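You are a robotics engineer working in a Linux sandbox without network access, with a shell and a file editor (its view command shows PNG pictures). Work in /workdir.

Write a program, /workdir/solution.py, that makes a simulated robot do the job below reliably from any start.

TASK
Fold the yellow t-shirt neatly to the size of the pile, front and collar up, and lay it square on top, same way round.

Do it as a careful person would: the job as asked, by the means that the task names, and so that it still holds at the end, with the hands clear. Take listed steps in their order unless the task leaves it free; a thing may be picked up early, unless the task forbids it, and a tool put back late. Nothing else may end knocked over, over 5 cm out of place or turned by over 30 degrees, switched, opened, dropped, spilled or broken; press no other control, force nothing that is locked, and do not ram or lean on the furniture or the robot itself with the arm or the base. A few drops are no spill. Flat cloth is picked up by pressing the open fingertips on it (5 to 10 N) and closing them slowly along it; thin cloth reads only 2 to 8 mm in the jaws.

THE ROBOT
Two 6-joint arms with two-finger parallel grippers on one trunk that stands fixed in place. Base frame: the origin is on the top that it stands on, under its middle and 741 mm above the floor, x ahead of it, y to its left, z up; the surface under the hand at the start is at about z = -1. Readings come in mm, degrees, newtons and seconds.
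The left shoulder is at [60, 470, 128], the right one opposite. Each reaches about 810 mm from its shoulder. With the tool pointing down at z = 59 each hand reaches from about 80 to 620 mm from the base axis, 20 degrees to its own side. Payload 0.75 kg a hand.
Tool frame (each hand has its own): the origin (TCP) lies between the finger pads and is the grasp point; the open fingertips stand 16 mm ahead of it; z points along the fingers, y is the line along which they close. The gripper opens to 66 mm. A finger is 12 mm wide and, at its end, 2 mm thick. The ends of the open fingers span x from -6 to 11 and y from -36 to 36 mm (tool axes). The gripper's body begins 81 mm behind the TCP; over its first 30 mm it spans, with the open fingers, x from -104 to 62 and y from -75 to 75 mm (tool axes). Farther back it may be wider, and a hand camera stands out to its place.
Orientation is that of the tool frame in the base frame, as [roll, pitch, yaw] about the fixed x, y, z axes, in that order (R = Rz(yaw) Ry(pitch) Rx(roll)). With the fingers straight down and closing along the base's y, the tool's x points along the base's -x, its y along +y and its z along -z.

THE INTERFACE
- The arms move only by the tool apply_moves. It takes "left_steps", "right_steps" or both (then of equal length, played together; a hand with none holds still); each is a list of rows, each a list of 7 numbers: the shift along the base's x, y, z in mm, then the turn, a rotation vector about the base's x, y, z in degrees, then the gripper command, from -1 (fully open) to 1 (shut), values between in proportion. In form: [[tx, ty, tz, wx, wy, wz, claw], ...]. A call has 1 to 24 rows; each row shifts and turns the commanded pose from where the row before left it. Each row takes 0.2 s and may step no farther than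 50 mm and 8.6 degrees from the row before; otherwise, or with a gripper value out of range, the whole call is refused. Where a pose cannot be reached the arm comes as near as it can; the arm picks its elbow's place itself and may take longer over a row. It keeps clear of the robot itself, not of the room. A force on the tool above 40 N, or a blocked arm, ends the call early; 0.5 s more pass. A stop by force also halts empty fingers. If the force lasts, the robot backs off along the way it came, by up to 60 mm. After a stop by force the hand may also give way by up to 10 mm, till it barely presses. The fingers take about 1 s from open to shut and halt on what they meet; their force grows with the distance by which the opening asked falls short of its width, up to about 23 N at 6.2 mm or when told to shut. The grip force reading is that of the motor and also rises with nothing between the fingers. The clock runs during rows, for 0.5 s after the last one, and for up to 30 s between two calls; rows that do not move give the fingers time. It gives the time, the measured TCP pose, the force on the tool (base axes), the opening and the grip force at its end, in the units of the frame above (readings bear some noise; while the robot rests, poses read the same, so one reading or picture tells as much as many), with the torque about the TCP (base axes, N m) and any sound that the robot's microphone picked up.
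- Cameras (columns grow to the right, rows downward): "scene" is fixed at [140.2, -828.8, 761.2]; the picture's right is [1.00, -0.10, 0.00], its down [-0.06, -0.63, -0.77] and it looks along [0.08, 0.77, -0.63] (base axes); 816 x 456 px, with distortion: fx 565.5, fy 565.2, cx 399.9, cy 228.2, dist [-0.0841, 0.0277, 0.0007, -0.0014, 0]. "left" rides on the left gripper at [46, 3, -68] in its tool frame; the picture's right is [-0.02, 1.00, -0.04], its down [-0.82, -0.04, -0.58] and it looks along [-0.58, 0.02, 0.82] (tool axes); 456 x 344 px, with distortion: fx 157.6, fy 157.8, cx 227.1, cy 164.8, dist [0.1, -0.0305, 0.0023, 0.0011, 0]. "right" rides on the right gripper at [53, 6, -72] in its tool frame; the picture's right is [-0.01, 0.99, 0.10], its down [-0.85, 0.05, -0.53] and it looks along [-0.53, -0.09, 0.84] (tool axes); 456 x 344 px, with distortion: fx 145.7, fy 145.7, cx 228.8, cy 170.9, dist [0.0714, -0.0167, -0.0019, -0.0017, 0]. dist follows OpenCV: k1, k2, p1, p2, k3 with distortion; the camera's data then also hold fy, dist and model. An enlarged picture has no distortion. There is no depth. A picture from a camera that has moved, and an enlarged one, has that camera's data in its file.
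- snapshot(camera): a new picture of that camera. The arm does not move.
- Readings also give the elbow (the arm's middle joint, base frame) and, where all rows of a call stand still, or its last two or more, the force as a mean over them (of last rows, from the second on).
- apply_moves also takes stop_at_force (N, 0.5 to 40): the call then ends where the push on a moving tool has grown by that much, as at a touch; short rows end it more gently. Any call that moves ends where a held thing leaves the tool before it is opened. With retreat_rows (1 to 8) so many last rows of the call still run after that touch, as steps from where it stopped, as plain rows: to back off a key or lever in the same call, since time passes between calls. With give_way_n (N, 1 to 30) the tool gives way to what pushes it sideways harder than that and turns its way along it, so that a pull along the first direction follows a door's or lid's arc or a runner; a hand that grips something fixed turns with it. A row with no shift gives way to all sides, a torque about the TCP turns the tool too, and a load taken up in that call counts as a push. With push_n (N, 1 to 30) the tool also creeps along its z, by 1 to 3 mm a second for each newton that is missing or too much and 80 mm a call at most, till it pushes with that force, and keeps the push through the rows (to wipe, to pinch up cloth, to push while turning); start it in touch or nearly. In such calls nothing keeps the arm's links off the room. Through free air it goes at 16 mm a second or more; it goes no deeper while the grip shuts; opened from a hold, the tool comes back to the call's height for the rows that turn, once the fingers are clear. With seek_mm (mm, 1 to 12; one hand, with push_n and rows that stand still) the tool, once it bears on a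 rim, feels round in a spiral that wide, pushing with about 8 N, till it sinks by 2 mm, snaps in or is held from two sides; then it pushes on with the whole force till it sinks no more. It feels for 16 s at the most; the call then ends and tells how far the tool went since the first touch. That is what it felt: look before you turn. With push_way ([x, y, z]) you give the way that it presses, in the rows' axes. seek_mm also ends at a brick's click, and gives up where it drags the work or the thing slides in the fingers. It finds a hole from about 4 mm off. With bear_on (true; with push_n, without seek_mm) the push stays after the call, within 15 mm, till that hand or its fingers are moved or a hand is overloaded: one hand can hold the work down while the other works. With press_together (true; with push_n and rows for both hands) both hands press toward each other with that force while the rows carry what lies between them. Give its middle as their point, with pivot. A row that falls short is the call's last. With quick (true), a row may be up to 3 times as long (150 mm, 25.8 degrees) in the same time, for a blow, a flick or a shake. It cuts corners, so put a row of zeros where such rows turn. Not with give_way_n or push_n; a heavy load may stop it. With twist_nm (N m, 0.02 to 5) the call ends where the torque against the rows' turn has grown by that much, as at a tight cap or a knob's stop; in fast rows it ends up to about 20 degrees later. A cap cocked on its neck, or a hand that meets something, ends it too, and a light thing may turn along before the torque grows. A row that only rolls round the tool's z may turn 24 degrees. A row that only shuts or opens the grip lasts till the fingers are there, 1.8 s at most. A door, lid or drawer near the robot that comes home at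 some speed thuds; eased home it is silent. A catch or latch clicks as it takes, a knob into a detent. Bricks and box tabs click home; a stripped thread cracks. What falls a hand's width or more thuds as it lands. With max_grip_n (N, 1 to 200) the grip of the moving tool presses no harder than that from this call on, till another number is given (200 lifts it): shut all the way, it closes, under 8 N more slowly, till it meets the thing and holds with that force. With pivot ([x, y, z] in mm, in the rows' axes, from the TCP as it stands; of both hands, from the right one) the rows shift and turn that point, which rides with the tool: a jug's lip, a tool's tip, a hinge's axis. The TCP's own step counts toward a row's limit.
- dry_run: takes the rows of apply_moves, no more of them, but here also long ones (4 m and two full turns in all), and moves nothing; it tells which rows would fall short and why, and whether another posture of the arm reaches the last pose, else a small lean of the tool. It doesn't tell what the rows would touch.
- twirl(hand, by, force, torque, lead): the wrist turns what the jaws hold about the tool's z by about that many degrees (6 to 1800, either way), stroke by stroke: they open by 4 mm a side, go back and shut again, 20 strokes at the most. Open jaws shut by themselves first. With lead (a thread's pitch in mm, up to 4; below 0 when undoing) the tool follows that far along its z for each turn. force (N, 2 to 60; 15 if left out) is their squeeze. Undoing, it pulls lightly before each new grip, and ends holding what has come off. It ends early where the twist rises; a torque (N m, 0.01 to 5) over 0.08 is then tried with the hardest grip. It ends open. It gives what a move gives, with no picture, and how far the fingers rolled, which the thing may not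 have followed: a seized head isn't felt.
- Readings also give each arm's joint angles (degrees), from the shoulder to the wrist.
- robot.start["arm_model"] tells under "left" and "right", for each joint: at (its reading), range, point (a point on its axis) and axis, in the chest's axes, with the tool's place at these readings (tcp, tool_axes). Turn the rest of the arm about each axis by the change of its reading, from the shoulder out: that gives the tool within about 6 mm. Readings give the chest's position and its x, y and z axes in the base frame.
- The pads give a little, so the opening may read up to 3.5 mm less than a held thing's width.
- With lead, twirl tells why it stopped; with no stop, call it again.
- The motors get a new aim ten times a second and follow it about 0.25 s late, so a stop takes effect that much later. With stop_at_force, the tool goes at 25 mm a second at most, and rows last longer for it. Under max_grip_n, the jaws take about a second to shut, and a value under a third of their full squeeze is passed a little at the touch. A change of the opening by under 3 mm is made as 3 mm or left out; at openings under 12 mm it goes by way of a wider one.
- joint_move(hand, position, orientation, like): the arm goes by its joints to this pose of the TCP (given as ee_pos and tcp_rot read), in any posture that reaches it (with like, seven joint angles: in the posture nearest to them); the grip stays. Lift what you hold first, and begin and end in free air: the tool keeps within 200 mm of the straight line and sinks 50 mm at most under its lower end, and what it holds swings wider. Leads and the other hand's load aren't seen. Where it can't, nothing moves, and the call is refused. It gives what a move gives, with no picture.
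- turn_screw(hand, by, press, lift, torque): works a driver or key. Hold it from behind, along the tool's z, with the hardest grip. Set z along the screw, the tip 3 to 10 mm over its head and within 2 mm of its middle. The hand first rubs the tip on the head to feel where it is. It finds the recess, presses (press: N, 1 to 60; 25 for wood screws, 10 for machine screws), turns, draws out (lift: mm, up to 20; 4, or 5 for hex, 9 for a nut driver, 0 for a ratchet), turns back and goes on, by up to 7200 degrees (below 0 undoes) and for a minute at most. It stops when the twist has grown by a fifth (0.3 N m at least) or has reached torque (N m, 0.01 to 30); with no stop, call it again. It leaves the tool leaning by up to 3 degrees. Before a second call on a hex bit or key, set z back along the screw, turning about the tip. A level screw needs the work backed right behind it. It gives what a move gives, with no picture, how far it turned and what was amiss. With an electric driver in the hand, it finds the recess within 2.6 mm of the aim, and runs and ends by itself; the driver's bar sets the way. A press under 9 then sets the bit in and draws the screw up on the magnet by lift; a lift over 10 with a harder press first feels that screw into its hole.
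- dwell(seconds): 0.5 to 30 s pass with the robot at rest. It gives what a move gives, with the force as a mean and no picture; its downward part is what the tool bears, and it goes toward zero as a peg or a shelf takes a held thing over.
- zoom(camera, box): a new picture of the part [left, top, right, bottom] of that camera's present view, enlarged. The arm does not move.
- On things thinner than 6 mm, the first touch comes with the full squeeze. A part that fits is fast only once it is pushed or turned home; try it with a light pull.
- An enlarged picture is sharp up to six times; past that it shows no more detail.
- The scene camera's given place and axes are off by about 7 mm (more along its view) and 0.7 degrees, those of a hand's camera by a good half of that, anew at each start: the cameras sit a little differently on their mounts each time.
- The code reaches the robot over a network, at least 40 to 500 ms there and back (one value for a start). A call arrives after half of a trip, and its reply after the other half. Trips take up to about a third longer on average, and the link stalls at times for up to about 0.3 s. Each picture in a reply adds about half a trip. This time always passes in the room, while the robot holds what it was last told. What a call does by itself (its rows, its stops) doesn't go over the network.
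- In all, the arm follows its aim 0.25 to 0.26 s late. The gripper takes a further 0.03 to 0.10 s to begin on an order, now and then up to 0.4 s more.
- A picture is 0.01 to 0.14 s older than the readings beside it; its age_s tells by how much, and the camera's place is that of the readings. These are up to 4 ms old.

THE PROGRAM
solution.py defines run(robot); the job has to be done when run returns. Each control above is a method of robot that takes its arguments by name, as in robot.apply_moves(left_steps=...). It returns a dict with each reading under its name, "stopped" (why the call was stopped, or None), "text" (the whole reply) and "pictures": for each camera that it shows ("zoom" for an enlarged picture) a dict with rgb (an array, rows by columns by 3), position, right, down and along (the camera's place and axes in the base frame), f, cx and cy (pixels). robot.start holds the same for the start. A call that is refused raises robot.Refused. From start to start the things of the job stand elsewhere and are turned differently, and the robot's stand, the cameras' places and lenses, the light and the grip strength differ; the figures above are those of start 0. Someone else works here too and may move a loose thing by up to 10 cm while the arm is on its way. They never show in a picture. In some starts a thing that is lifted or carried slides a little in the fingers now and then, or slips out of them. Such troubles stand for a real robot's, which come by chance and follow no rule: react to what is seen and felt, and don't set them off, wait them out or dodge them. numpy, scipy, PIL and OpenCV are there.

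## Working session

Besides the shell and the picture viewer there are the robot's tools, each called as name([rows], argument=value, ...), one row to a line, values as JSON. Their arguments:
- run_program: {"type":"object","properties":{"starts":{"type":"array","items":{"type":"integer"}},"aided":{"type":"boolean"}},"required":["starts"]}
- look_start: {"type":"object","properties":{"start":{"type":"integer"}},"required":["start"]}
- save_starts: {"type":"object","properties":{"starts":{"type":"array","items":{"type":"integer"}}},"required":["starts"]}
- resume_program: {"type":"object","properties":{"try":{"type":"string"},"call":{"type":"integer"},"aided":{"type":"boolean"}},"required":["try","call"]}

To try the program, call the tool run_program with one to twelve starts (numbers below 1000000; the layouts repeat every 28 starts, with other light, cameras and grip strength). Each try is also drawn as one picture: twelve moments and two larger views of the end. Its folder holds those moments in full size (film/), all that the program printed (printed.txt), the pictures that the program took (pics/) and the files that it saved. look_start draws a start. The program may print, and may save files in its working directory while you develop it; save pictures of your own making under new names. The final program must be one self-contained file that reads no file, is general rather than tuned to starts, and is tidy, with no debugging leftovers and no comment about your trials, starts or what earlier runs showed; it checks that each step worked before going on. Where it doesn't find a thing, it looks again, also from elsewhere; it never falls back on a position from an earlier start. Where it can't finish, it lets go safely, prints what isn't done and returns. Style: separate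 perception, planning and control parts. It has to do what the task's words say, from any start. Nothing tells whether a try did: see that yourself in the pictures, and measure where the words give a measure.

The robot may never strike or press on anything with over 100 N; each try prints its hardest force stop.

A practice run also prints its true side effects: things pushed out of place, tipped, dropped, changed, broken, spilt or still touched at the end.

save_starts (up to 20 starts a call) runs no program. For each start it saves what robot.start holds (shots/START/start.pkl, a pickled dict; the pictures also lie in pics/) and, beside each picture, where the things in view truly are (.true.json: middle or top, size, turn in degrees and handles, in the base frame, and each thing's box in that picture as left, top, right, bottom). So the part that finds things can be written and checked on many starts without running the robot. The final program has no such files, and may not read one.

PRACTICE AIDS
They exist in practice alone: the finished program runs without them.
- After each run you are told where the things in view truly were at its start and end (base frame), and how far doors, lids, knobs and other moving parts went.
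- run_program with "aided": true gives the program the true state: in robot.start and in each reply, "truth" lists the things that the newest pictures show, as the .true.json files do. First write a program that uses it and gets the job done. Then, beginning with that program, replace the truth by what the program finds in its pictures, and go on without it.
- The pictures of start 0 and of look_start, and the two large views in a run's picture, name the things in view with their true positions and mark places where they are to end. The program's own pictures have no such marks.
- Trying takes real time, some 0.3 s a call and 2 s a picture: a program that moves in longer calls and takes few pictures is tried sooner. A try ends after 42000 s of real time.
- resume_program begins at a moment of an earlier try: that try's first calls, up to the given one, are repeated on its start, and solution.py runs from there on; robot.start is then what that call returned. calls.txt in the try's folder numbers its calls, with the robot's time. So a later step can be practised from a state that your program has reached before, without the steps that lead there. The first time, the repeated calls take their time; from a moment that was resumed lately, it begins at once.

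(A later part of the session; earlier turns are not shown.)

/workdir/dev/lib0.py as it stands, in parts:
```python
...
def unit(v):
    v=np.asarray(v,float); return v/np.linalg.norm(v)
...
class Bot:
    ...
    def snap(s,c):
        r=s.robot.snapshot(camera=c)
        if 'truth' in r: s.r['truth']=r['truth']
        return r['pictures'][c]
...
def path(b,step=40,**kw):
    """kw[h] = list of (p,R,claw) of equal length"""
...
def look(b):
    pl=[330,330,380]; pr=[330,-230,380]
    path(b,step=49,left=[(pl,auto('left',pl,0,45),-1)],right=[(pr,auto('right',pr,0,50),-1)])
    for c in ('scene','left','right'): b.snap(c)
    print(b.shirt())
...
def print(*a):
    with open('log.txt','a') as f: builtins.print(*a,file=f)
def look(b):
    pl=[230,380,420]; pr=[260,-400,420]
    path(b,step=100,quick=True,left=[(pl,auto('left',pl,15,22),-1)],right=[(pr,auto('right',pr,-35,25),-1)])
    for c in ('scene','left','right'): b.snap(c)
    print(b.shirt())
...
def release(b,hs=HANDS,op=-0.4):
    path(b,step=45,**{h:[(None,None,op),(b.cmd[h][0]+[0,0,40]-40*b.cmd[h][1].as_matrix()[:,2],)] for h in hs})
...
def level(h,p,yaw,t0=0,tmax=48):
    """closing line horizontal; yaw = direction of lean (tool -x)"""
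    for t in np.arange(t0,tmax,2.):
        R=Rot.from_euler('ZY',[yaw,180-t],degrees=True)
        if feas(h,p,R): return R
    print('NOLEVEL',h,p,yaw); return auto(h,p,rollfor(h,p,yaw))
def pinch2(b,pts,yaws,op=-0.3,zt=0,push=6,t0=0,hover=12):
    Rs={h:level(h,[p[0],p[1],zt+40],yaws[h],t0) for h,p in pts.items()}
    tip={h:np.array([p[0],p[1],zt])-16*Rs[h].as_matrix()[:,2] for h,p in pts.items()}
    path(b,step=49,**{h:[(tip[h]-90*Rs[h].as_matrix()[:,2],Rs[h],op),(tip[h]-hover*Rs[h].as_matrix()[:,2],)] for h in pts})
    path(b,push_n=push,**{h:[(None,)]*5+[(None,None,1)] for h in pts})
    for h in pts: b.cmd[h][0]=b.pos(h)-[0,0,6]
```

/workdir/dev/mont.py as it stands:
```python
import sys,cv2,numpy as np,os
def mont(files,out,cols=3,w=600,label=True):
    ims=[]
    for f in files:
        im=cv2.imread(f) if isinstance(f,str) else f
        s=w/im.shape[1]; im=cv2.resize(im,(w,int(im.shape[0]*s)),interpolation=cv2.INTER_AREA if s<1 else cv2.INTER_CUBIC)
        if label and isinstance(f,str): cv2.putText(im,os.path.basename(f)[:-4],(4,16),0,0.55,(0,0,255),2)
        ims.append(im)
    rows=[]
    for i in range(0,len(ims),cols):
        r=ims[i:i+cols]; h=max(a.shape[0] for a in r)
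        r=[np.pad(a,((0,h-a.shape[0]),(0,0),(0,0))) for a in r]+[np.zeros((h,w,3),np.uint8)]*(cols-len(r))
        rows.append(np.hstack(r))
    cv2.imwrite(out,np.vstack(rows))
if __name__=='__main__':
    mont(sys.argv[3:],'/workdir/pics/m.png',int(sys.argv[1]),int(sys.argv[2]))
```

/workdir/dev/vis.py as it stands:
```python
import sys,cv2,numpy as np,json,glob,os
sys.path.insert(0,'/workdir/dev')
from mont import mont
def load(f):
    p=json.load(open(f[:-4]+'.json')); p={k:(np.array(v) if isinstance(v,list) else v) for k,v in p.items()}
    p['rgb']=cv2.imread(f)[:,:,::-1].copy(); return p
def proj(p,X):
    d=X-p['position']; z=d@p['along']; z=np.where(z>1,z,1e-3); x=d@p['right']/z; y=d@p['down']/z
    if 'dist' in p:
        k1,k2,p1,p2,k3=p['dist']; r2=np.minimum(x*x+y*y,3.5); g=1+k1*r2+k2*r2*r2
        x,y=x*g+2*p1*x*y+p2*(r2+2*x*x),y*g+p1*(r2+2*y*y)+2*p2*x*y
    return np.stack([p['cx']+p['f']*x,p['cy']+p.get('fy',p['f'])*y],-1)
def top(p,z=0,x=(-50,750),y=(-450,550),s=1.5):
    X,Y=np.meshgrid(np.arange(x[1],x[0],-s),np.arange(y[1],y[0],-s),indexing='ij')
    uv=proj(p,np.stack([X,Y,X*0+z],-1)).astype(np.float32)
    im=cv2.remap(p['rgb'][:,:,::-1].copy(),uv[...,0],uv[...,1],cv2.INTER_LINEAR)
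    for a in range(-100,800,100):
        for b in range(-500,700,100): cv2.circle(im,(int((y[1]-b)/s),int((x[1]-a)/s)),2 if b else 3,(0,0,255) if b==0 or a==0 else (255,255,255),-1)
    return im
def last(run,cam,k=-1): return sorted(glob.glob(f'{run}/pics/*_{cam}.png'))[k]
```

resume_program(try="007_start1", call=33, aided=true)

```text
start 1: the program ran to its end; ended at 65 s after 14 calls; force stops 0; side effects: none; picture: runs/009_start1/film.png
truly, at the start (base frame, mm): yellow t-shirt middle [246.0, 58.0, 20.0], its own corners (two of the hem, then the upper outer ends) [[258.0, 44.0, -4.0], [254.0, 110.0, -4.0], [250.0, 152.0, 0.0], [272.0, -38.0, -5.0]], the middle of its top edge [297.0, 161.0, -4.0], 24% lying open; folded yellow t-shirt middle [247.0, -297.0, 46.0], turned -100.0 degrees; folded yellow t-shirt middle [257.0, -304.0, 25.0], turned -99.0 degrees; folded yellow t-shirt middle [251.0, -300.0, 4.0], turned -101.0 degrees; price sign middle [544.0, -377.0, 46.0], turned -97.0 degrees
truly, at the end (base frame, mm): yellow t-shirt middle [342.0, 152.0, -1.0], its own corners (two of the hem, then the upper outer ends) [[126.0, -18.0, 6.0], [114.0, 301.0, 3.0], [421.0, 347.0, -5.0], [443.0, -13.0, -5.0]], the middle of its top edge [540.0, 164.0, -4.0], 94% lying open; folded yellow t-shirt middle [247.0, -297.0, 46.0], turned -100.0 degrees; folded yellow t-shirt middle [257.0, -304.0, 25.0], turned -99.0 degrees; folded yellow t-shirt middle [251.0, -300.0, 4.0], turned -101.0 degrees
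```

```bash
cd /workdir; d=$(ls -d runs/* | tail -1); grep -v name $d/log.txt | cut -c1-220; tail -1 $d/calls.txt; python3 -c "
import sys; sys.path.insert(0,'dev')
from vis import *
r='$d'
ims=[top(load(last(r,c)),x=(50,650),y=(-150,450),s=1) for c in ('scene','left')]+[last(r,'scene',-3),last(r,'scene',-2),last(r,'left',-2),last(r,'right',-2)]
mont(ims,'pics/m.png',2,600)"
```

```text
1799031381.9177916
[1.9] t 48.1 left cmd [288. 284.  22.] err [-7.6  3.9  9. ] F [1.2, 0.8, 0.9] op 43.0 0.1 None []
[1.9] t 48.1 right cmd [296.  -4.  22.] err [-0.1 -4.3  7.6] F [0.7, 0.6, 0.7] op 42.6 0.0 None []
[12.3] t 50.9 left cmd [288. 284.  22.] err [-6.3  2.5 -6.5] F [-1.0, 1.9, 9.1] op 2.4 32.9 None []
[12.3] t 50.9 right cmd [296.  -4.  22.] err [  0.1  -1.6 -12. ] F [0.2, -0.3, 8.6] op 1.5 33.0 None []
[25.1] t 55.5 left cmd [540. 285. 480.] err [  8.4  -5.2 -12.8] F [4.3, -2.0, 4.2] op 2.2 33.4 None []
[25.1] t 55.5 right cmd [540.  -5. 480.] err [  1.7   4.9 -13.2] F [-4.7, -4.3, -3.8] op 1.5 33.0 None []
[26.5] t 60.7 left cmd [130. 285.  25.] err [-1.7  2.5 -0.9] F [0.9, -1.9, -1.8] op 2.2 32.9 None []
[26.5] t 60.7 right cmd [130.  -5.  25.] err [ -1.8  -3.4 -10.7] F [1.8, 5.0, -1.1] op 1.5 33.0 None []
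[7.2] t 62.7 left cmd [130. 285. 105.] err [-3.3  6.7 -6. ] F [1.1, -0.3, -1.1] op 46.1 0.2 None []
[7.2] t 62.7 right cmd [130.  -5. 105.] err [ -2.2  -3.6 -16.5] F [0.2, 0.1, -2.2] op 46.6 0.0 None []
[1.0] t 64.7 left cmd [230. 380. 420.] err [-2.9 -2.9 -1.7] F [-0.7, 1.0, -3.6] op 65.9 0.0 None []
[1.0] t 64.7 right cmd [ 260. -400.  420.] err [-4.2 -3.3 -3.6] F [-0.9, 0.6, -2.4] op 65.7 0.1 None []
1799031464.1853797
47 65.1 s snapshot
```

View /workdir/pics/m.png

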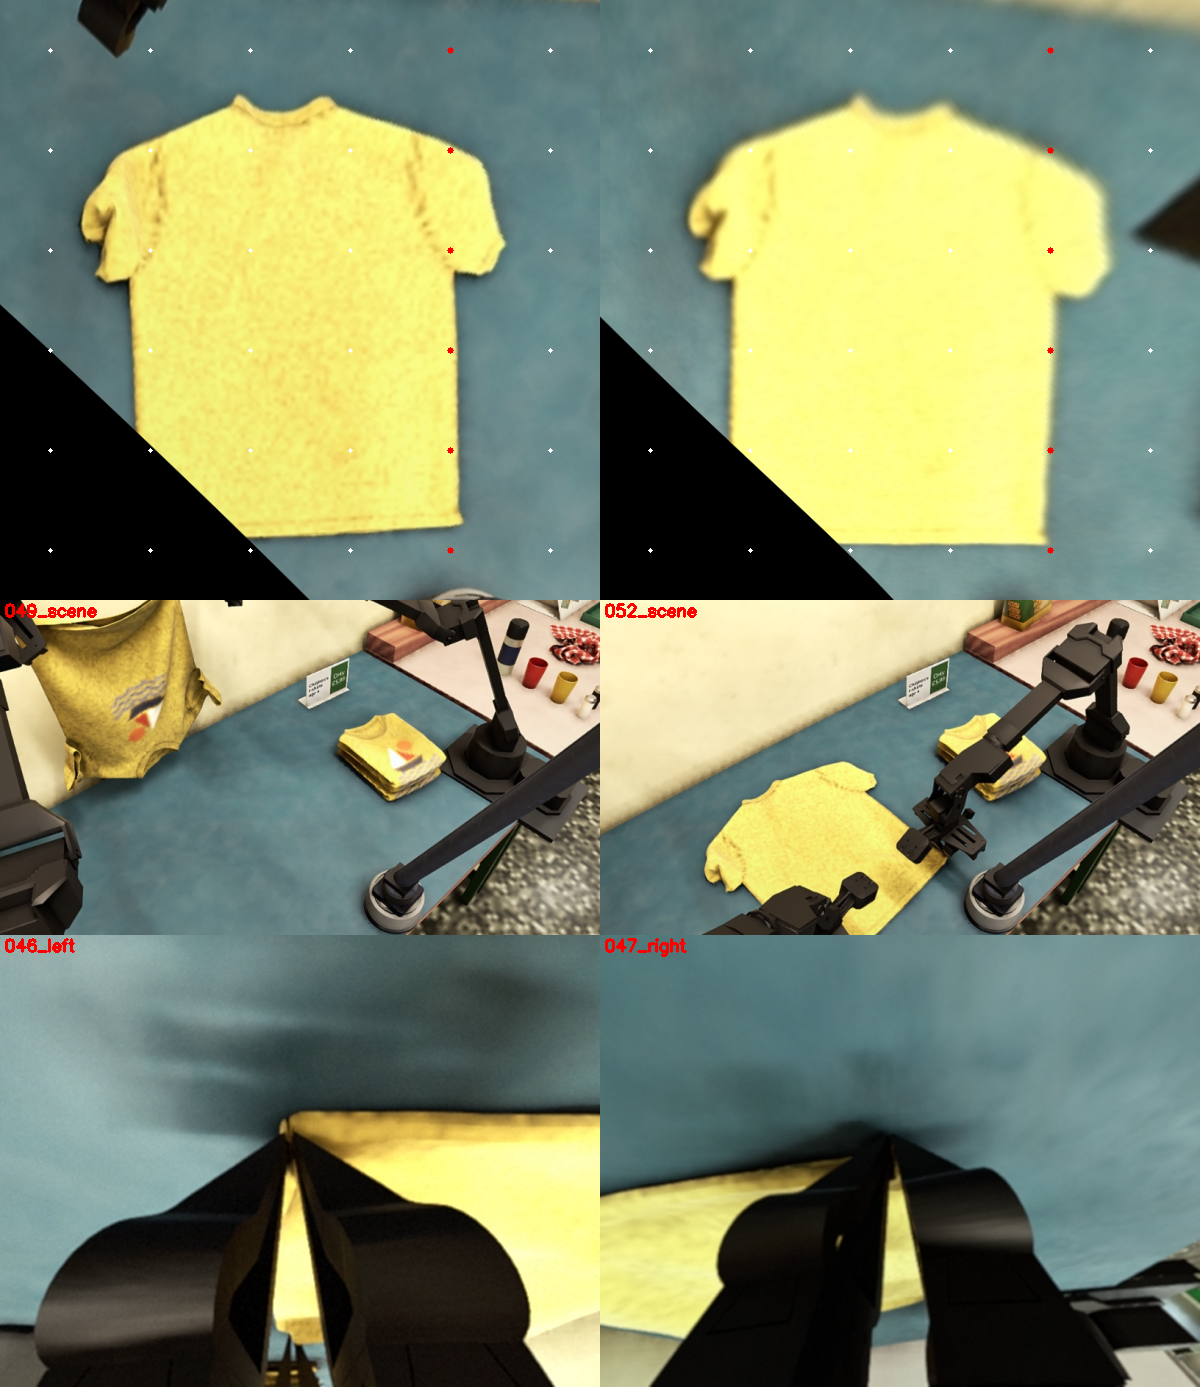

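```bash
cd /workdir && cat >> dev/lib0.py <<'EOF'
def arc(h,a,e,yaw,H,z0=12,z1=22,n=6):
    a=np.array(a,float); e=np.array(e,float); out=[]
    for k in range(1,n+1):
        th=np.pi*k/n; u=(1-np.cos(th))/2
        p=[*(a+(e-a)*u),z0+(z1-z0)*u+H*np.sin(th)]
        out.append((p,level(h,p,yaw)))
    return out
EOF
cat > dev/e5.py <<'EOF'
def run(robot):
    b=Bot(robot); zt=-6
    o=np.array([120,141.5]); u=unit([420,19]); v=np.array([-u[1],u[0]]); P=lambda a,c:o+a*u+c*v
    pinch2(b,{'left':P(365,-150),'right':P(20,-150)},{'left':0,'right':0},zt=zt)
    path(b,step=30,left=arc('left',P(365,-150),P(365,-30),0,50),right=arc('right',P(20,-150),P(20,-30),0,50))
    b.snap('scene')
    release(b); look(b)
    pinch2(b,{'left':P(330,150)},{'left':0},zt=zt)
    path(b,step=30,left=arc('left',P(330,150),P(330,30),0,50))
    release(b,['left']); look(b)
    pinch2(b,{'left':P(20,150)},{'left':0},zt=zt)
    path(b,step=30,left=arc('left',P(20,150),P(20,30),0,50))
    release(b,['left']); look(b)
EOF
cat > dev/show.py <<'EOF'
import sys; sys.path.insert(0,'/workdir/dev')
from vis import *
r=sorted(glob.glob('/workdir/runs/*'))[-1]
ims=[]
for a in sys.argv[3:]:
    c,k=a.split(':')[:2]; f=last(r,{'s':'scene','l':'left','r':'right','z':'zoom'}[c.lower()],-int(k))
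    ims.append(top(load(f),x=(50,650),y=(-150,450),s=1) if c.isupper() else f)
mont(ims,'/workdir/pics/m.png',int(sys.argv[1]),int(sys.argv[2]))
print(r,open(r+'/calls.txt').readlines()[-1])
EOF
cat dev/lib0.py dev/e5.py > solution.py
```

```text
(no output)
```

resume_program(try="009_start1", call=47, aided=true)

```text
start 1: the program ran to its end; ended at 103 s after 25 calls; force stops 0; side effects: none; picture: runs/010_start1/film.png
truly, at the start (base frame, mm): yellow t-shirt middle [246.0, 58.0, 20.0], its own corners (two of the hem, then the upper outer ends) [[258.0, 44.0, -4.0], [254.0, 110.0, -4.0], [250.0, 152.0, 0.0], [272.0, -38.0, -5.0]], the middle of its top edge [297.0, 161.0, -4.0], 24% lying open; folded yellow t-shirt middle [247.0, -297.0, 46.0], turned -100.0 degrees; folded yellow t-shirt middle [257.0, -304.0, 25.0], turned -99.0 degrees; folded yellow t-shirt middle [251.0, -300.0, 4.0], turned -101.0 degrees; price sign middle [544.0, -377.0, 46.0], turned -97.0 degrees
truly, at the end (base frame, mm): yellow t-shirt middle [358.0, 154.0, 3.0], its own corners (two of the hem, then the upper outer ends) [[136.0, 109.0, 8.0], [133.0, 250.0, 24.0], [431.0, 236.0, 8.0], [454.0, 74.0, 12.0]], the middle of its top edge [557.0, 164.0, -4.0], 55% lying open; folded yellow t-shirt middle [247.0, -297.0, 46.0], turned -100.0 degrees; folded yellow t-shirt middle [257.0, -304.0, 25.0], turned -99.0 degrees; folded yellow t-shirt middle [251.0, -300.0, 4.0], turned -101.0 degrees
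```

```bash
cd /workdir; d=$(ls -d runs/* | tail -1); grep -v name $d/log.txt | grep -v "op 65" | cut -c1-170; python3 dev/show.py 3 560 S:3 S:2 S:1 L:3 L:2 L:1
```

```text
[3.5] t 68.6 left cmd [480.9   8.1  20. ] err [-5.4  7.6 -4.8] F [-4.4, 7.5, 1.0] op 43.0 0.1 None []
[3.5] t 68.6 right cmd [146.8  -7.4  22. ] err [1.9 0.2 3.7] F [0.6, 0.7, 0.7] op 42.6 0.0 None []
[21.0] t 71.6 left cmd [480.9   8.1  20. ] err [ 2.2  4.1 -5.2] F [-4.1, 4.9, 6.7] op 2.7 32.9 None []
[21.0] t 71.6 right cmd [146.8  -7.4  22. ] err [  2.    1.7 -12.6] F [0.3, -1.9, 10.3] op 2.0 33.0 None []
[19.3] t 74.0 left cmd [486. 128.  22.] err [-2.8 -4.5 -5.2] F [4.7, -4.3, 4.6] op 2.4 33.4 None []
[19.3] t 74.0 right cmd [141.3 112.4  22. ] err [-2.7 -3.8 -5.9] F [-0.4, -7.9, 1.7] op 2.0 33.2 None []
[17.2] t 76.1 left cmd [486. 128. 102.] err [ -1.7   3.8 -22. ] F [0.5, 0.2, -1.9] op 46.3 0.0 None ['right hand out of reach, approached as far as the arm can: row 3 (ro
[17.2] t 76.1 right cmd [134.4 112.4 101.4] err [  1.   -4.4 -19.9] F [0.0, -2.0, -0.8] op 45.9 0.1 None ['right hand out of reach, approached as far as the arm can: row 
[2.6] t 82.1 left cmd [442.9 306.3  22. ] err [1.3 0.8 4.5] F [1.2, 0.6, 1.2] op 43.0 0.0 None []
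[21.7] t 85.3 left cmd [442.9 306.3  22. ] err [ 2.9  0.5 -9.1] F [0.7, -0.8, 6.5] op 3.5 33.6 None []
[18.8] t 87.8 left cmd [448.3 186.4  22. ] err [-4.8  7.5 -1.8] F [-4.8, 2.9, 0.7] op 3.5 32.9 None []
[11.7] t 89.6 left cmd [448.3 186.4 102. ] err [ -4.4   7.4 -14.8] F [0.8, 0.4, -1.4] op 46.2 0.1 None []
[2.7] t 94.4 left cmd [133.2 292.3  22. ] err [-0.5 -0.6  6.7] F [0.3, 0.7, 1.3] op 43.0 0.1 None []
[12.6] t 96.8 left cmd [133.2 292.3  22. ] err [-1.3 -1.3 -5.1] F [0.6, -0.1, 2.4] op 0.0 24.8 None []
[1.6] t 99.2 left cmd [138.6 172.4  22. ] err [-0.4  6.5  3.5] F [-0.1, 3.4, -0.2] op 0.0 24.3 None []
[1.0] t 101.0 left cmd [138.6 172.4 102. ] err [ 0.1  3.4 -3.6] F [0.5, 0.5, -1.9] op 46.2 0.1 None []
/workdir/runs/010_start1 72 102.9 s snapshot
```

View /workdir/pics/m.png

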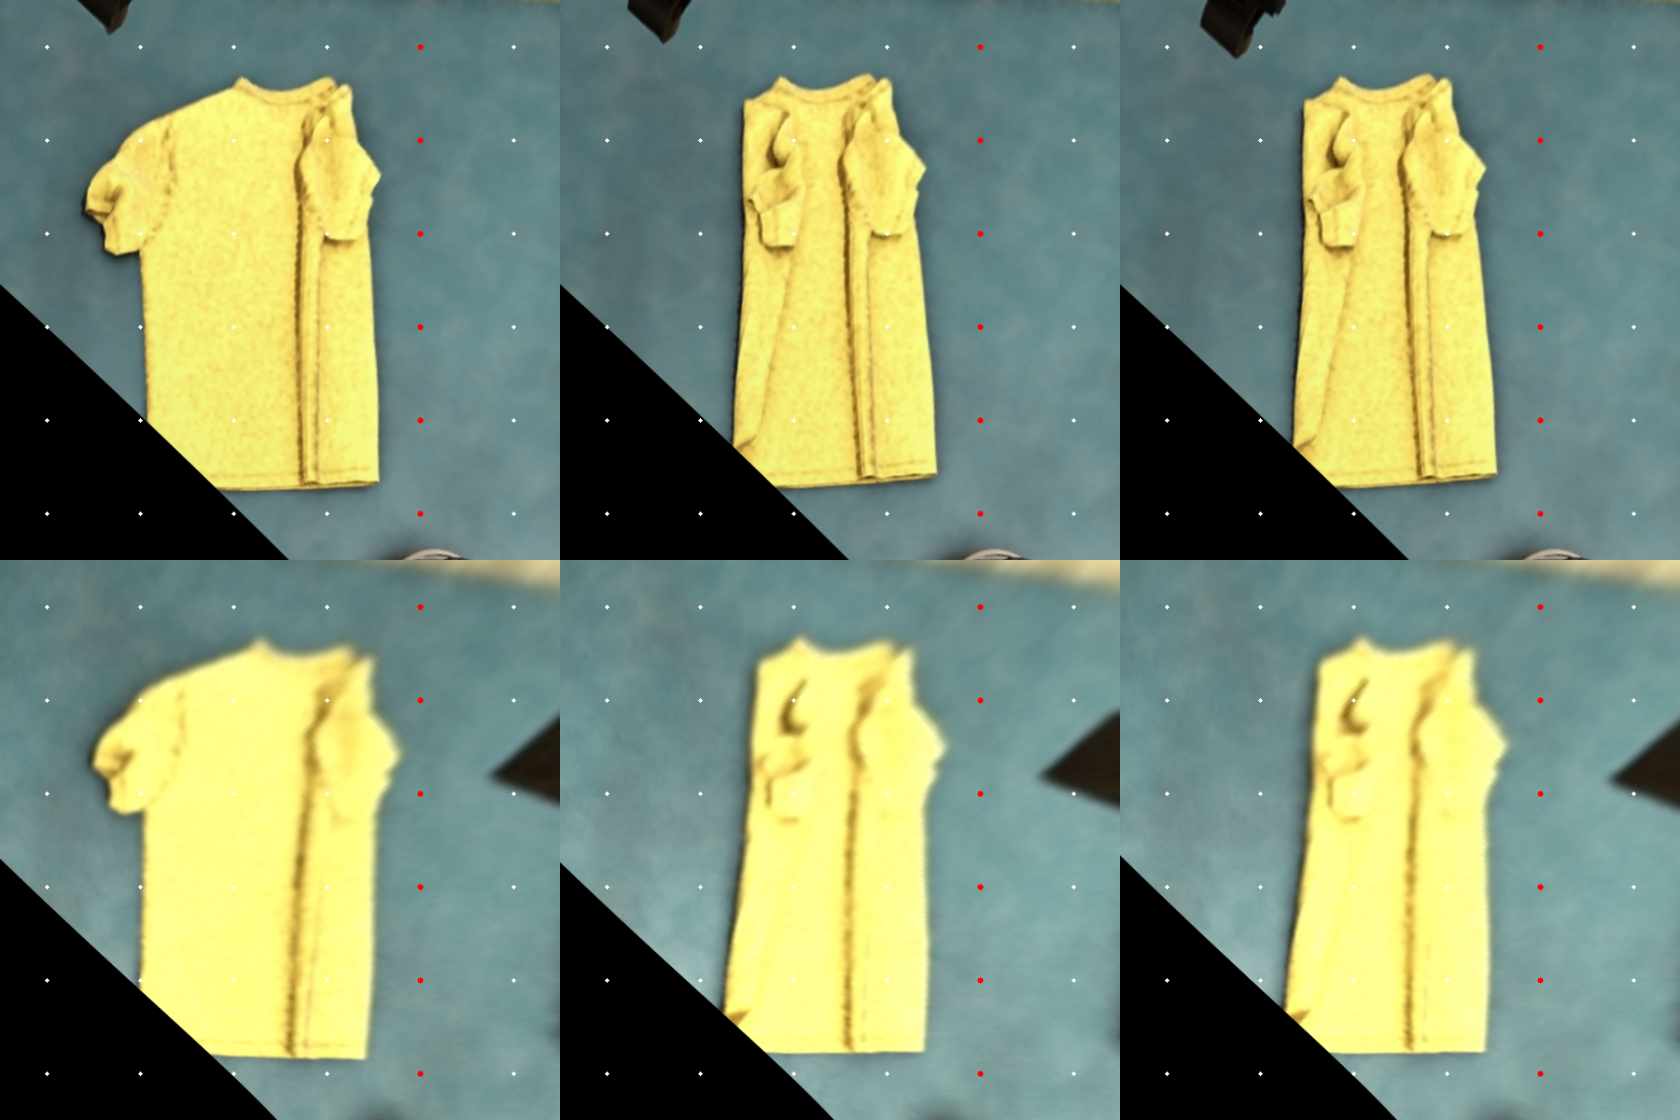

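```bash
cd /workdir; python3 -c "
import sys; sys.path.insert(0,'dev')
from vis import *
ims=[]
for i in range(28):
    im=top(load(f'shots/{i}/pics/000_scene.png'),z=-3,x=(-150,800),y=(-550,750),s=4.3); cv2.putText(im,str(i),(4,20),0,0.7,(0,255,0),2); ims.append(im)
mont(ims,'pics/m.png',6,303)
ims=[]
for i in (5,11,3,0):
    p=load(f'shots/{i}/pics/000_scene.png'); im=p['rgb'][:,:,::-1].copy()
    for z in range(0,900,100):
        uv=proj(p,np.array([0,0,z])); cv2.circle(im,tuple(int(a) for a in uv),3,(0,255,0),-1)
    ims.append(im)
mont(ims,'pics/m2.png',2,600)
"
```

```text
(no output)
```

View /workdir/pics/m.png

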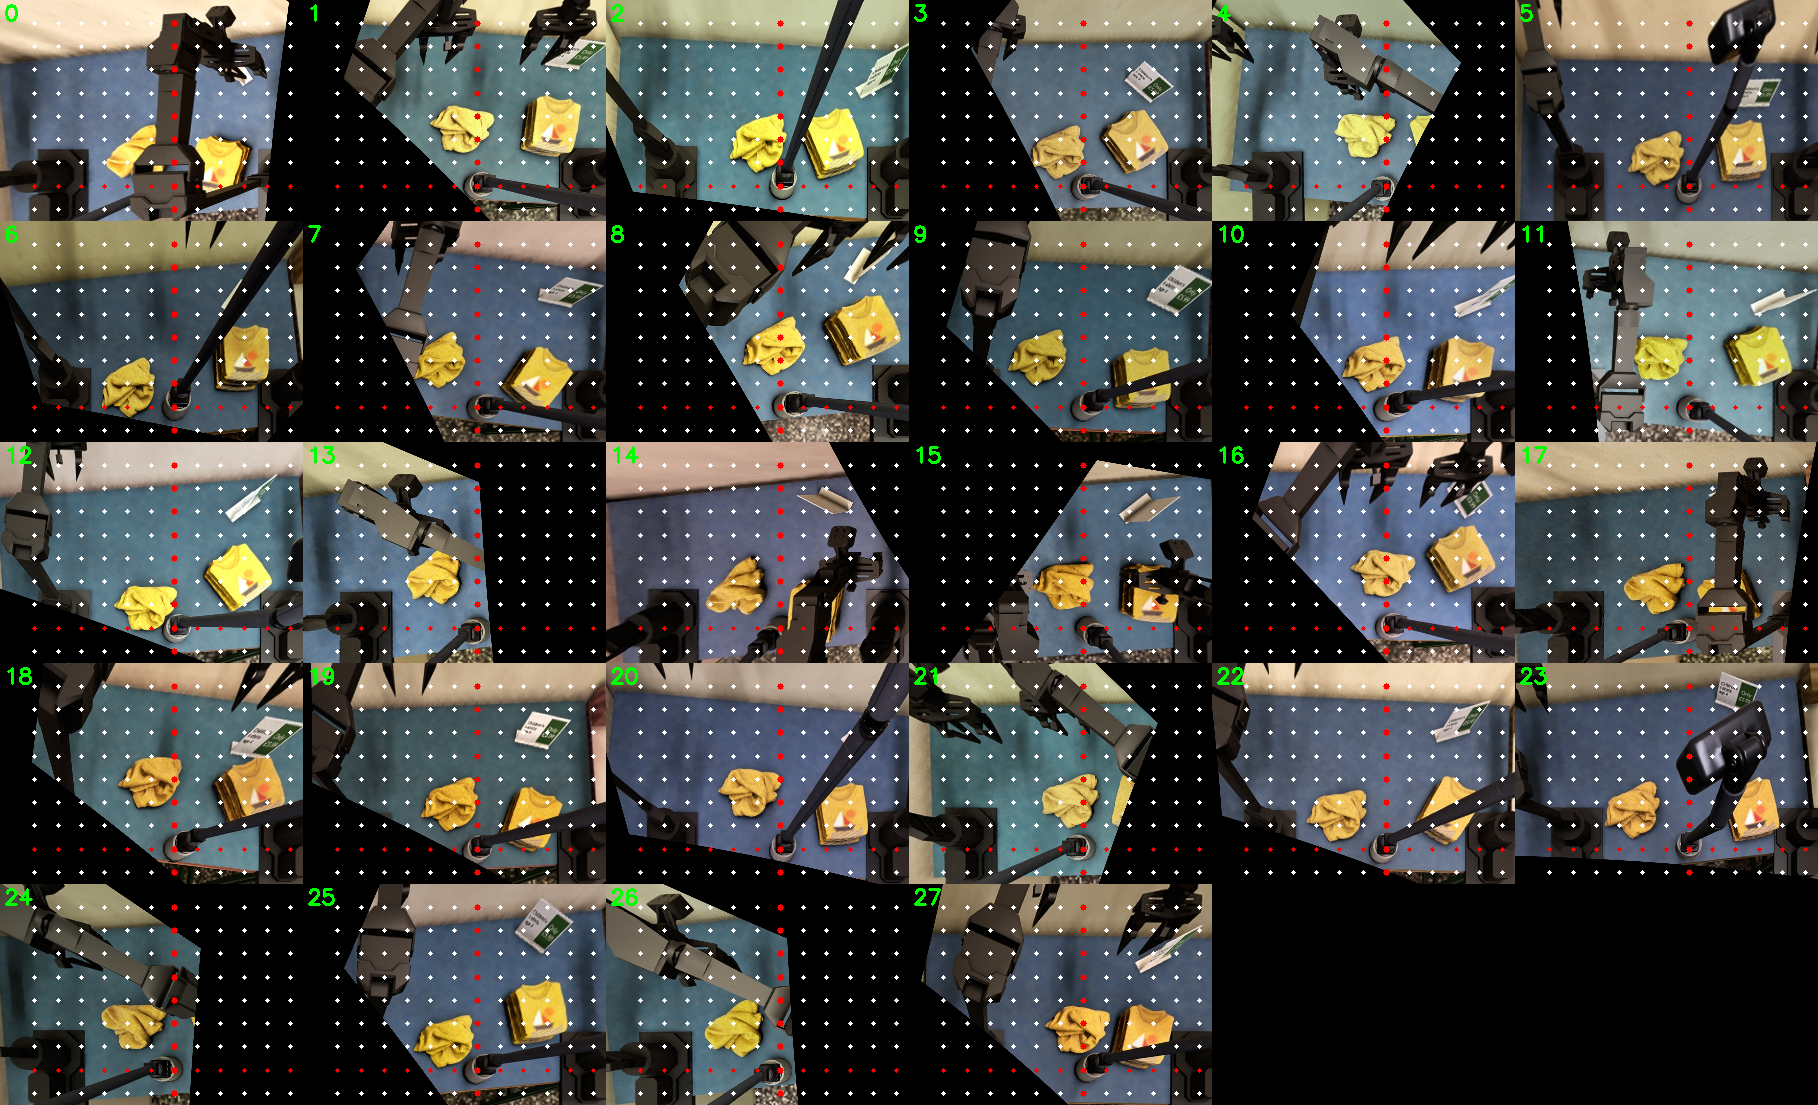

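View /workdir/pics/m2.png

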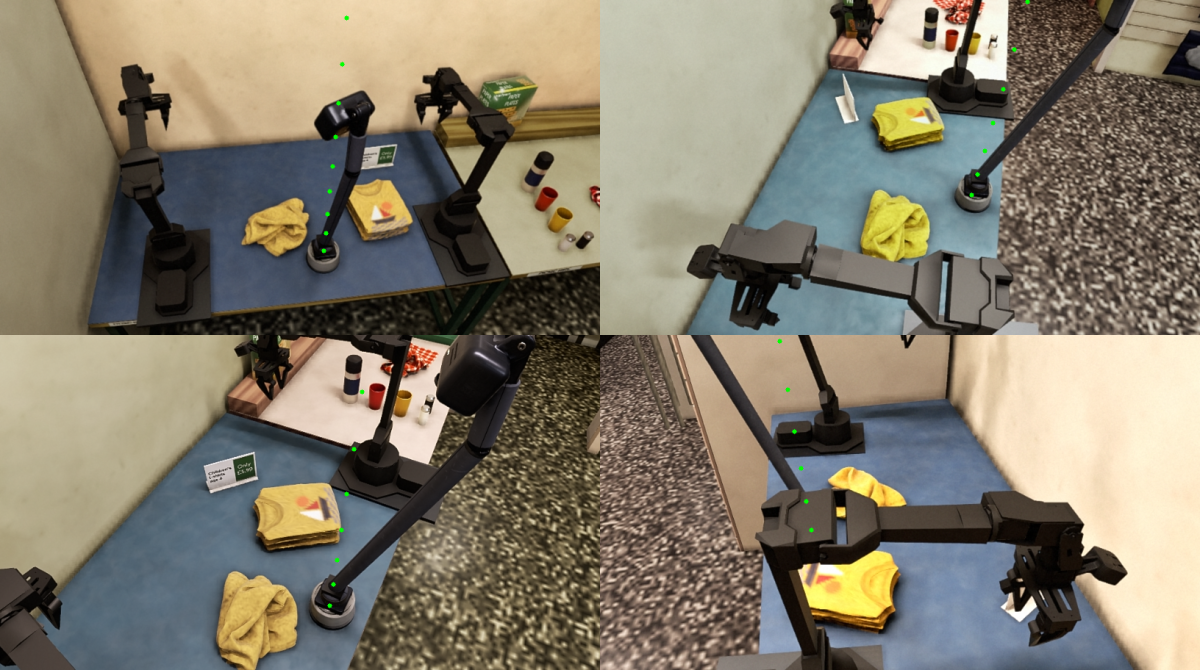

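```bash
cd /workdir; python3 -c "
import sys; sys.path.insert(0,'dev')
from vis import *
from scipy.optimize import least_squares
for obs in ({5:(480,238),3:(653,159),11:(698,34)},{5:(441,335),3:(456,345),11:(512,243)}):
  P={i:load(f'shots/{i}/pics/000_scene.png') for i in obs}
  r=least_squares(lambda X:np.concatenate([proj(P[i],X)-obs[i] for i in obs]),[0,0,300.]); print(r.x,r.fun)
"
cat > dev/lib1.py <<'EOF'
import numpy as np, pickle, time, cv2, os, builtins
from scipy.spatial.transform import Rotation as Rot
np.set_printoptions(precision=1, suppress=True, linewidth=200)
def log(*a):
    with open('log.txt','a') as f: builtins.print(*a,file=f)
HANDS=('left','right')
SH={'left':np.array([60,470,128.]),'right':np.array([60,-470,128.])}
TIP=16
def unit(v):
    v=np.asarray(v,float); return v/max(np.linalg.norm(v),1e-9)
def way(a): return np.array([np.cos(np.radians(a)),np.sin(np.radians(a))])
def bearing(v): return np.degrees(np.arctan2(v[1],v[0]))
def wrap(a,m=360): return (a+m/2)%m-m/2
def orient(lean,yaw): return Rot.from_rotvec([lean[1],-lean[0],0],degrees=True)*Rot.from_euler('ZY',[yaw,180],degrees=True)
def ik(h,tip,R):
    w=np.asarray(tip,float)-(200+TIP)*R.as_matrix()[:,2]-SH[h]
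    r=np.hypot(w[0],w[1]); d=np.linalg.norm(w); psi=np.arctan2(w[1],w[0])
    if d>605.8: return None
    a=np.arctan2(r,w[2])-np.arccos((305.9**2+d*d-300**2)/(2*305.9*d))
    bb=np.arctan2(r-305.9*np.sin(a),w[2]-305.9*np.cos(a))
    e=(Rot.from_euler('ZY',[psi,bb]).inv()*R).as_euler('ZYZ',degrees=True)
    j2=np.degrees(a)-11.23
    return np.array([np.degrees(psi),j2,np.degrees(bb)-j2,*e,d])
def feas(h,s):
    q=ik(h,s[:3],orient(s[3:5],s[5]))
    return q is not None and q[6]<594 and q[1]<68 and 10<q[4]<123 and abs(q[5])<170
def fix(h,s):
    s=np.array(s,float); u=unit(s[:2]-SH[h][:2]); mk=lambda t:np.r_[s[:3],s[3:5]+t*u,s[5]]
    if feas(h,s): return s
    for t in np.arange(4,130,4.):
        if feas(h,mk(t)):
            lo,hi=t-4,t
            for _ in range(4):
                m=(lo+hi)/2
                if feas(h,mk(m)): hi=m
                else: lo=m
            return mk(hi)
    log('UNREACH',h,s); d=s[:3]-SH[h]; return np.r_[s[:3],u*(np.degrees(np.arctan2(np.hypot(d[0],d[1]),-d[2]))-22),s[5]]
def rad(h,p): return bearing(np.asarray(p[:2])-SH[h][:2])
def level(h,p,yaw,t0=0,tmax=50,up=40):
    for t in np.arange(t0,tmax,2.):
        s=np.r_[p,t*way(yaw),yaw]
        if feas(h,s) and feas(h,s+[0,0,up,0,0,0]): return s
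    d=wrap(rad(h,p)-yaw)
    if abs(d)>5: return level(h,p,yaw+5*np.sign(d),t0,tmax,up)
    log('NOLEVEL',h,p); return fix(h,np.r_[p,0,0,yaw])
def axis(s): return orient(s[3:5],s[5]).as_matrix()[:,2]
def at(s,p): return np.r_[p,s[3:]]
def by(s,d): return np.r_[s[:3]+d,s[3:]]
class Bot:
    def __init__(s,robot):
        s.robot=robot; s.r=robot.start
        if 'left_ee_pos' not in s.r: s.r=robot.dwell(seconds=0.5)
        s.cmd={}; s.claw={h:(-1 if s.r[h+'_opening']>30 else 1) for h in HANDS}
        for h in HANDS: s.cmd[h]=s.read(h)
    def read(s,h):
        R=Rot.from_euler('xyz',s.r[h+'_tcp_rot'],degrees=True); z=R.as_matrix()[:,2]
        lean=unit(z[:2])*np.degrees(np.arccos(-z[2])); tip=np.array(s.r[h+'_ee_pos'])+TIP*z
        x=(Rot.from_rotvec([lean[1],-lean[0],0],degrees=True).inv()*R).as_matrix()[:,0]; a=rad(h,tip)
        return np.r_[tip,lean,a+wrap(bearing(-x)-a)]
    def truth(s,n='yellow t-shirt'):
        t=[t for t in s.r.get('truth',[]) if t['name']==n]; return max(t,key=lambda t:t['centre'][2]) if t else None
    def send(s,rows,tag='',**kw):
        t=time.time(); n=len(next(iter(rows.values())))
        for i in range(0,n,24):
            s.r=s.robot.apply_moves(**{h+'_steps':[[float(x) for x in r] for r in rows[h][i:i+24]] for h in rows},**kw)
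            if s.r['stopped']: break
        ex=[l[:150] for l in s.r['text'].split('\n') if ':' in l and not any(l.startswith(k) for k in('t:','left_','right_','chest','left joints','right joints'))]
        for h in rows: log('[%.0f]'%(time.time()-t),tag,n,'t',s.r['t'],h[0],'cmd',s.cmd[h].round(),'err',(s.read(h)-s.cmd[h])[:3],'F',s.r[h+'_force'],'op',s.r[h+'_opening'],s.r[h+'_grip_force'])
        if ex or s.r['stopped']: log('   !!',s.r['stopped'],ex)
        if s.r['stopped']:
            for h in rows: s.cmd[h]=s.read(h)
    def move(s,paths,step=45,tag='',pre=None,**kw):
        turn=24 if kw.get('quick') else 8.4
        dense={h:[s.cmd[h]] for h in paths}
        for k in range(len(next(iter(paths.values())))):
            a={h:dense[h][-1] for h in paths}; e={h:fix(h,paths[h][k]) for h in paths}
            n=int(max(max(np.linalg.norm((e[h]-a[h])[:3])/step,np.linalg.norm((e[h]-a[h])[3:])/turn) for h in paths)*4)+1
            for h in paths: dense[h]+=[fix(h,a[h]+(e[h]-a[h])*(i+1)/n) for i in range(n)]
        R={h:[orient(x[3:5],x[5]) for x in dense[h]] for h in paths}
        P={h:[x[:3]-TIP*r.as_matrix()[:,2] for x,r in zip(dense[h],R[h])] for h in paths}
        row=lambda h,i,j:np.r_[P[h][j]-P[h][i],(R[h][j]*R[h][i].inv()).as_rotvec(degrees=True)]
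        size=lambda i,j:max(max(np.linalg.norm(r[:3])/step,np.linalg.norm(r[3:])/turn) for r in [row(h,i,j) for h in paths])
        rows={h:[] for h in paths}; i=0; N=len(dense[h])-1
        if pre is not None:
            for h in paths: s.claw[h]=pre; rows[h].append([0]*6+[pre])
        while i<N:
            j=i+1
            while j<N and size(i,j+1)<=1: j+=1
            m=max(1,int(np.ceil(size(i,j))))
            for h in paths: rows[h]+=[list(row(h,i,j)/m)+[s.claw[h]]]*m
            i=j
        for h in paths: s.cmd[h]=dense[h][-1]
        s.send(rows,tag,**kw)
    def trim(s,goal,dz=0,tol=3):
        d={h:goal[h][:3]-s.read(h)[:3] for h in goal}
        if max(np.linalg.norm(x[:2]) for x in d.values())>tol or dz:
            s.move({h:[by(s.cmd[h],np.r_[d[h][:2],dz])] for h in goal},tag='trim')
            for h in goal: log('    left over',h,goal[h][:3]-s.read(h)[:3])
    def pinch(s,goal,op=-0.3,push=6,hover=14):
        for h in goal: s.claw[h]=op
        s.move({h:[by(g,-70*axis(g)+[0,0,30])] for h,g in goal.items()},step=110,quick=True,tag='over')
        hv={h:by(g,-hover*axis(g)) for h,g in goal.items()}
        s.move({h:[hv[h]] for h in goal},tag='hover')
        s.trim({h:by(g,axis(g)*(s.read(h)[2]-g[2])/axis(g)[2]) for h,g in goal.items()},tol=4)
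        s.send({h:[[0]*6+[op]]*5+[[0]*6+[1]] for h in goal},'pinch',push_n=push)
        for h in goal:
            z=axis(s.cmd[h]); s.claw[h]=1; s.cmd[h]=by(s.cmd[h],z*((s.read(h)-s.cmd[h])[:3]@z+6)); log('    pinched at',h,(s.read(h)-goal[h])[:3])
    def release(s,hs=HANDS,op=-0.3):
        s.move({h:[by(s.cmd[h],-40*axis(s.cmd[h])+[0,0,45])] for h in hs},pre=op,tag='release')
    def snap(s,c):
        r=s.robot.snapshot(camera=c)
        if 'truth' in r: s.r['truth']=r['truth']
        return r['pictures'][c]
    def look(s):
        for h in HANDS: s.claw[h]=-1
        s.move({'left':[np.r_[200,330,400,20*way(-50),-55]],'right':[np.r_[240,-380,400,22*way(35),55]]},step=110,quick=True,tag='look')
        for h in HANDS: s.cmd[h]=s.read(h)
        for c in ('scene','left','right'): s.snap(c)
        log(s.truth())
EOF
cat > dev/e6.py <<'EOF'
def hold(b,pts,step=38,tag='hold',lean=None):
    """pts: list of (centre xy, z, angle of left-minus-right, width)"""
    a0=bearing(b.cmd['left'][:2]-b.cmd['right'][:2]); paths={h:[] for h in HANDS}
    for c,z,a,w in pts:
        for h,sg in (('left',1),('right',-1)):
            p=np.array(c)+sg*way(a)*w/2; r=rad(h,p)
            yaw=np.clip(b.cmd[h][5]+wrap(a-a0),r-100,r+100)
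            ln=np.array([np.clip((p[0]-420)*0.25,0,30),0]) if lean is None else lean[h]
            paths[h].append(np.r_[p,z,ln,yaw])
    b.move(paths,step=step,tag=tag)
    return {h:paths[h][-1] for h in HANDS}
def arc(s,e,H,z1,n=6):
    out=[]
    for k in range(1,n+1):
        th=np.pi*k/n; u=(1-np.cos(th))/2
        out.append(at(s,[*(s[:2]+(e-s[:2])*u),s[2]+(z1-s[2])*u+H*np.sin(th)]))
    return out
def run(robot):
    b=Bot(robot); b.look(); sh=b.truth(); zt=sh['neck'][2]-2; pile=b.truth('folded yellow t-shirt'); log(pile)
    pc=np.array(pile['centre'][:2]); pa=pile['yaw']+90; pu=way(pa); pv=way(pa+90); zp=pile['foot_top_z'][1]
    edge=pc[1]+115*abs(pu[1])+95*abs(pv[1]); y0=np.clip(edge+240,110,175)
    G=lambda h,p,yaw=None,t0=0:level(h,np.r_[p,zt],rad(h,p) if yaw is None else yaw,t0)
    c=np.array(sh['centre'][:2]); n=np.array(sh['neck'][:2])
    s=min((np.array(k[:2]) for k in sh['corners']),key=lambda k:np.linalg.norm(k-sh['own_corners'][3][:2]))
    n=n+unit(c-n)*5; s=s+unit(c-s)*18
    b.pinch({'left':G('left',n),'right':G('right',s)},hover=22)
    a0=bearing(n-s); w=210
    hold(b,[((n+s)/2,200,a0,w),([150,120],440,90,w)],step=48)
    hold(b,[([240,120],270,90,w),([360,120],120,90,w),([510,120],zt+25,90,w)])
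    b.release(); b.look()
    oc=np.array(b.truth()['own_corners'])[:,:2]
    l=oc[2]+[18,8]; r=np.array([510,5])
    b.pinch({'left':G('left',l,0),'right':G('right',r,90)},hover=25)
    a0=bearing(l-r); w=420
    hold(b,[((l+r)/2,200,a0,np.linalg.norm(l-r)+30),([330,130],400,70,w),([325,0],370,0,w)],step=48)
    b.snap('scene'); log(b.truth())
    hold(b,[([325,-20],290,0,w),([325,60],150,0,w),([325,150],65,0,w),([325,240],zt+25,0,w)])
    b.release(); b.look()
    oc=np.array(b.truth()['own_corners'])[:2,:2]; l,r=oc[np.argsort(oc[:,0])]
    a0=bearing(l-r); u=way(a0-90); v=way(a0); w=290
    b.pinch({'left':G('left',l+14*u-14*v,wrap(a0+180)),'right':G('right',r+14*u+14*v,a0%360-90)})
    hold(b,[((l+r)/2+[0,60],220,a0-15,w),([250,y0],450,110,w),([60,y0],480,90,w)],step=48)
    b.snap('scene'); log(b.truth())
    hold(b,[([50,y0],410,90,w),([160,y0],280,90,w),([290,y0],150,90,w),([420,y0],50,90,w),([505,y0],zt+18,90,w)])
    b.release(); b.look()
    def frame():
        t=b.truth(); oc=np.array(t['own_corners'])[:2,:2]; o=oc.mean(0); u=unit(np.array(t['neck'][:2])-o); return o,u,np.array([u[1],-u[0]])
    o,u,v=frame(); P=lambda a,c:o+a*u+c*v; ax=bearing(-u)
    sg={'left':1,'right':-1}
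    for h in HANDS:
        g=G(h,P(320,sg[h]*175),ax); b.pinch({h:g})
        b.move({h:arc(g,P(320,sg[h]*12),55,zt+22)},step=30,tag='sleeve'); b.release([h]); b.look()
    oc=np.array(b.truth()['own_corners'])[:2,:2]; oc=dict(zip(HANDS,oc[np.argsort(-oc[:,1])]))
    for h in HANDS:
        g=G(h,oc[h]+14*u+sg[h]*6*v,ax,25); b.pinch({h:g})
        b.move({h:arc(g,P(14,sg[h]*35),30,zt+20)},step=30,tag='hem'); b.release([h]); b.look()
    g={h:G(h,P(14,sg[h]*78),ax-sg[h]*90,36) for h in HANDS}; b.pinch(g)
    b.move({h:[at(g[h],np.r_[P(a,sg[h]*78),zt+z]) for a,z in ((30,45),(110,130),(210,165),(320,110),(398,35))] for h in HANDS},step=36,tag='half')
    b.release(); b.look()
    g={h:G(h,P(398,sg[h]*78),ax-sg[h]*90,36) for h in HANDS}; b.pinch(g,op=-0.8,push=8,hover=28)
    b.snap('left'); b.snap('right')
    ln={h:40*way(pa-sg[h]*90) for h in HANDS}; ln['left']=45*way(-85); w=160
    hold(b,[(P(370,0),zt+60,ax+90,w),(P(280,0),zt+200,ax+90,w),(P(260,0),zp+270,ax+90,w)],lean={h:g[h][3:5] for h in HANDS})
    b.snap('scene')
    hold(b,[(pc-115*pu,zp+260,pa+90,w)],lean=ln)
    b.snap('scene'); log(b.truth())
    e=hold(b,[(pc-125*pu,zp+215,pa+90,w),(pc-70*pu,zp+140,pa+90,w),(pc+10*pu,zp+70,pa+90,w),(pc+92*pu,zp+25,pa+90,w)],lean=ln,step=28)
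    b.trim(e)
    b.snap('scene')
    b.release(op=-0.6); b.look()
    for h in HANDS: b.claw[h]=-1
    b.move({'right':[np.r_[pc+40*way(rad('right',pc)),zp+170,-20*way(rad('right',pc)),rad('right',pc)]]},step=100,quick=True)
    b.snap('right')
EOF
cat dev/lib1.py dev/e6.py > solution.py
cat > dev/fake.py <<'EOF'
import sys,pickle,json,numpy as np,os,importlib.util,time
from scipy.spatial.transform import Rotation as Rot
class Fake:
    class Refused(Exception): pass
    def __init__(s,i):
        s.start=pickle.load(open(f'/workdir/shots/{i}/start.pkl','rb')); s.start['truth']=json.load(open(f'/workdir/shots/{i}/pics/000_scene.true.json'))['things']; s.r=dict(s.start)
    def apply_moves(s,**kw):
        r=dict(s.r)
        for h in ('left','right'):
            rows=kw.get(h+'_steps',[]); assert len(rows)<=24
            for row in rows:
                k=3 if kw.get('quick') else 1
                assert np.linalg.norm(row[:3])<=50*k and np.linalg.norm(row[3:6])<=8.6*k,row
                r[h+'_ee_pos']=list(np.array(r[h+'_ee_pos'])+row[:3]); r[h+'_tcp_rot']=list((Rot.from_rotvec(row[3:6],degrees=True)*Rot.from_euler('xyz',r[h+'_tcp_rot'],degrees=True)).as_euler('xyz',degrees=True))
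                r[h+'_opening']=max(3,33-33*row[6])
        r['t']=round(r['t']+0.7+0.2*max(len(kw.get(h+'_steps',[])) for h in('left','right')),1)
        s.r=r; return r
    def snapshot(s,camera): return s.r
    def dwell(s,seconds): return s.r
if __name__=='__main__':
    sp=importlib.util.spec_from_file_location('sol','/workdir/solution.py'); m=importlib.util.module_from_spec(sp); sp.loader.exec_module(m)
    os.chdir('/tmp'); open('log.txt','w'); t=time.time(); m.run(Fake(int(sys.argv[1]))); print('cpu',time.time()-t)
EOF
python3 dev/fake.py 1; grep -c . /tmp/log.txt; grep -E "UNRE|NOLEV" /tmp/log.txt | head; tail -2 /tmp/log.txt | cut -c1-200
```

```text
[-167.60200835    1.69465814  565.44868737] [ 1.76928243 -8.06154382  4.10481285  1.07706424 -2.23625127  5.91145756]
[-5.73840399 -8.46419847 62.79475863] [ 5.17783669 -6.2899235   0.67504928  3.3750684   1.1461468   2.83898394]
364
NOLEVEL right [239.1 441.3  -6. ]
UNREACH right [ 239.1  441.3   -6.     0.     0.  -281. ]
UNREACH right [ 227.4  382.    59.2   11.5   58.7 -281. ]
UNREACH right [ 228.3  328.5   83.1   12.6   58.8 -257.4]
UNREACH right [ 228.1  341.9   77.2   12.5   59.7 -263.3]
UNREACH right [ 227.9  355.2   71.2   12.4   60.5 -269.2]
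UNREACH right [ 227.7  368.6   65.2   12.3   61.4 -275.1]
UNREACH right [ 227.4  382.    59.2   12.2   62.3 -281. ]
UNREACH right [ 236.8  429.5    1.    11.5   58.7 -281. ]
UNREACH right [ 228.8  388.8   50.9   12.1   61.8 -281. ]
UNREACH right [ 119.  -355.7  312.9   64.5  126.9  162.3]
UNREACH right [ 118.1 -355.5  308.8   62.5  126.7  162.3]
/workdir/solution.py:19: RuntimeWarning: invalid value encountered in arccos
  a=np.arctan2(r,w[2])-np.arccos((305.9**2+d*d-300**2)/(2*305.9*d))
Traceback (most recent call last):
  File "/workdir/dev/fake.py", line 22, in <module>
    os.chdir('/tmp'); open('log.txt','w'); t=time.time(); m.run(Fake(int(sys.argv[1]))); print('cpu',time.time()-t)
                                                          ~~~~~^^^^^^^^^^^^^^^^^^^^^^^^
  File "/workdir/solution.py", line 187, in run
    e=hold(b,[(pc-125*pu,zp+215,pa+90,w),(pc-70*pu,zp+140,pa+90,w),(pc+10*pu,zp+70,pa+90,w),(pc+92*pu,zp+25,pa+90,w)],lean=ln,step=28)
  File "/workdir/solution.py", line 130, in hold
    b.move(paths,step=step,tag=tag)
    ~~~~~~^^^^^^^^^^^^^^^^^^^^^^^^^
  File "/workdir/solution.py", line 79, in move
    for h in paths: dense[h]+=[fix(h,a[h]+(e[h]-a[h])*(i+1)/n) for i in range(n)]
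                               ~~~^^^^^^^^^^^^^^^^^^^^^^^^^^^^
  File "/workdir/solution.py", line 31, in fix
    if feas(h,mk(t)):
       ~~~~^^^^^^^^^
  File "/workdir/solution.py", line 25, in feas
    q=ik(h,s[:3],orient(s[3:5],s[5]))
  File "/workdir/solution.py", line 21, in ik
    e=(Rot.from_euler('ZY',[psi,bb]).inv()*R).as_euler('ZYZ',degrees=True)
       ~~~~~~~~~~~~~~~~~~~~~~~~~~~~~~~~~~~^~
  File "scipy/spatial/transform/_rotation.pyx", line 2692, in scipy.spatial.transform._rotation.Rotation.__mul__
  File "scipy/spatial/transform/_rotation.pyx", line 870, in scipy.spatial.transform._rotation.Rotation.__init__
ValueError: Found zero norm quaternions in `quat`.
```

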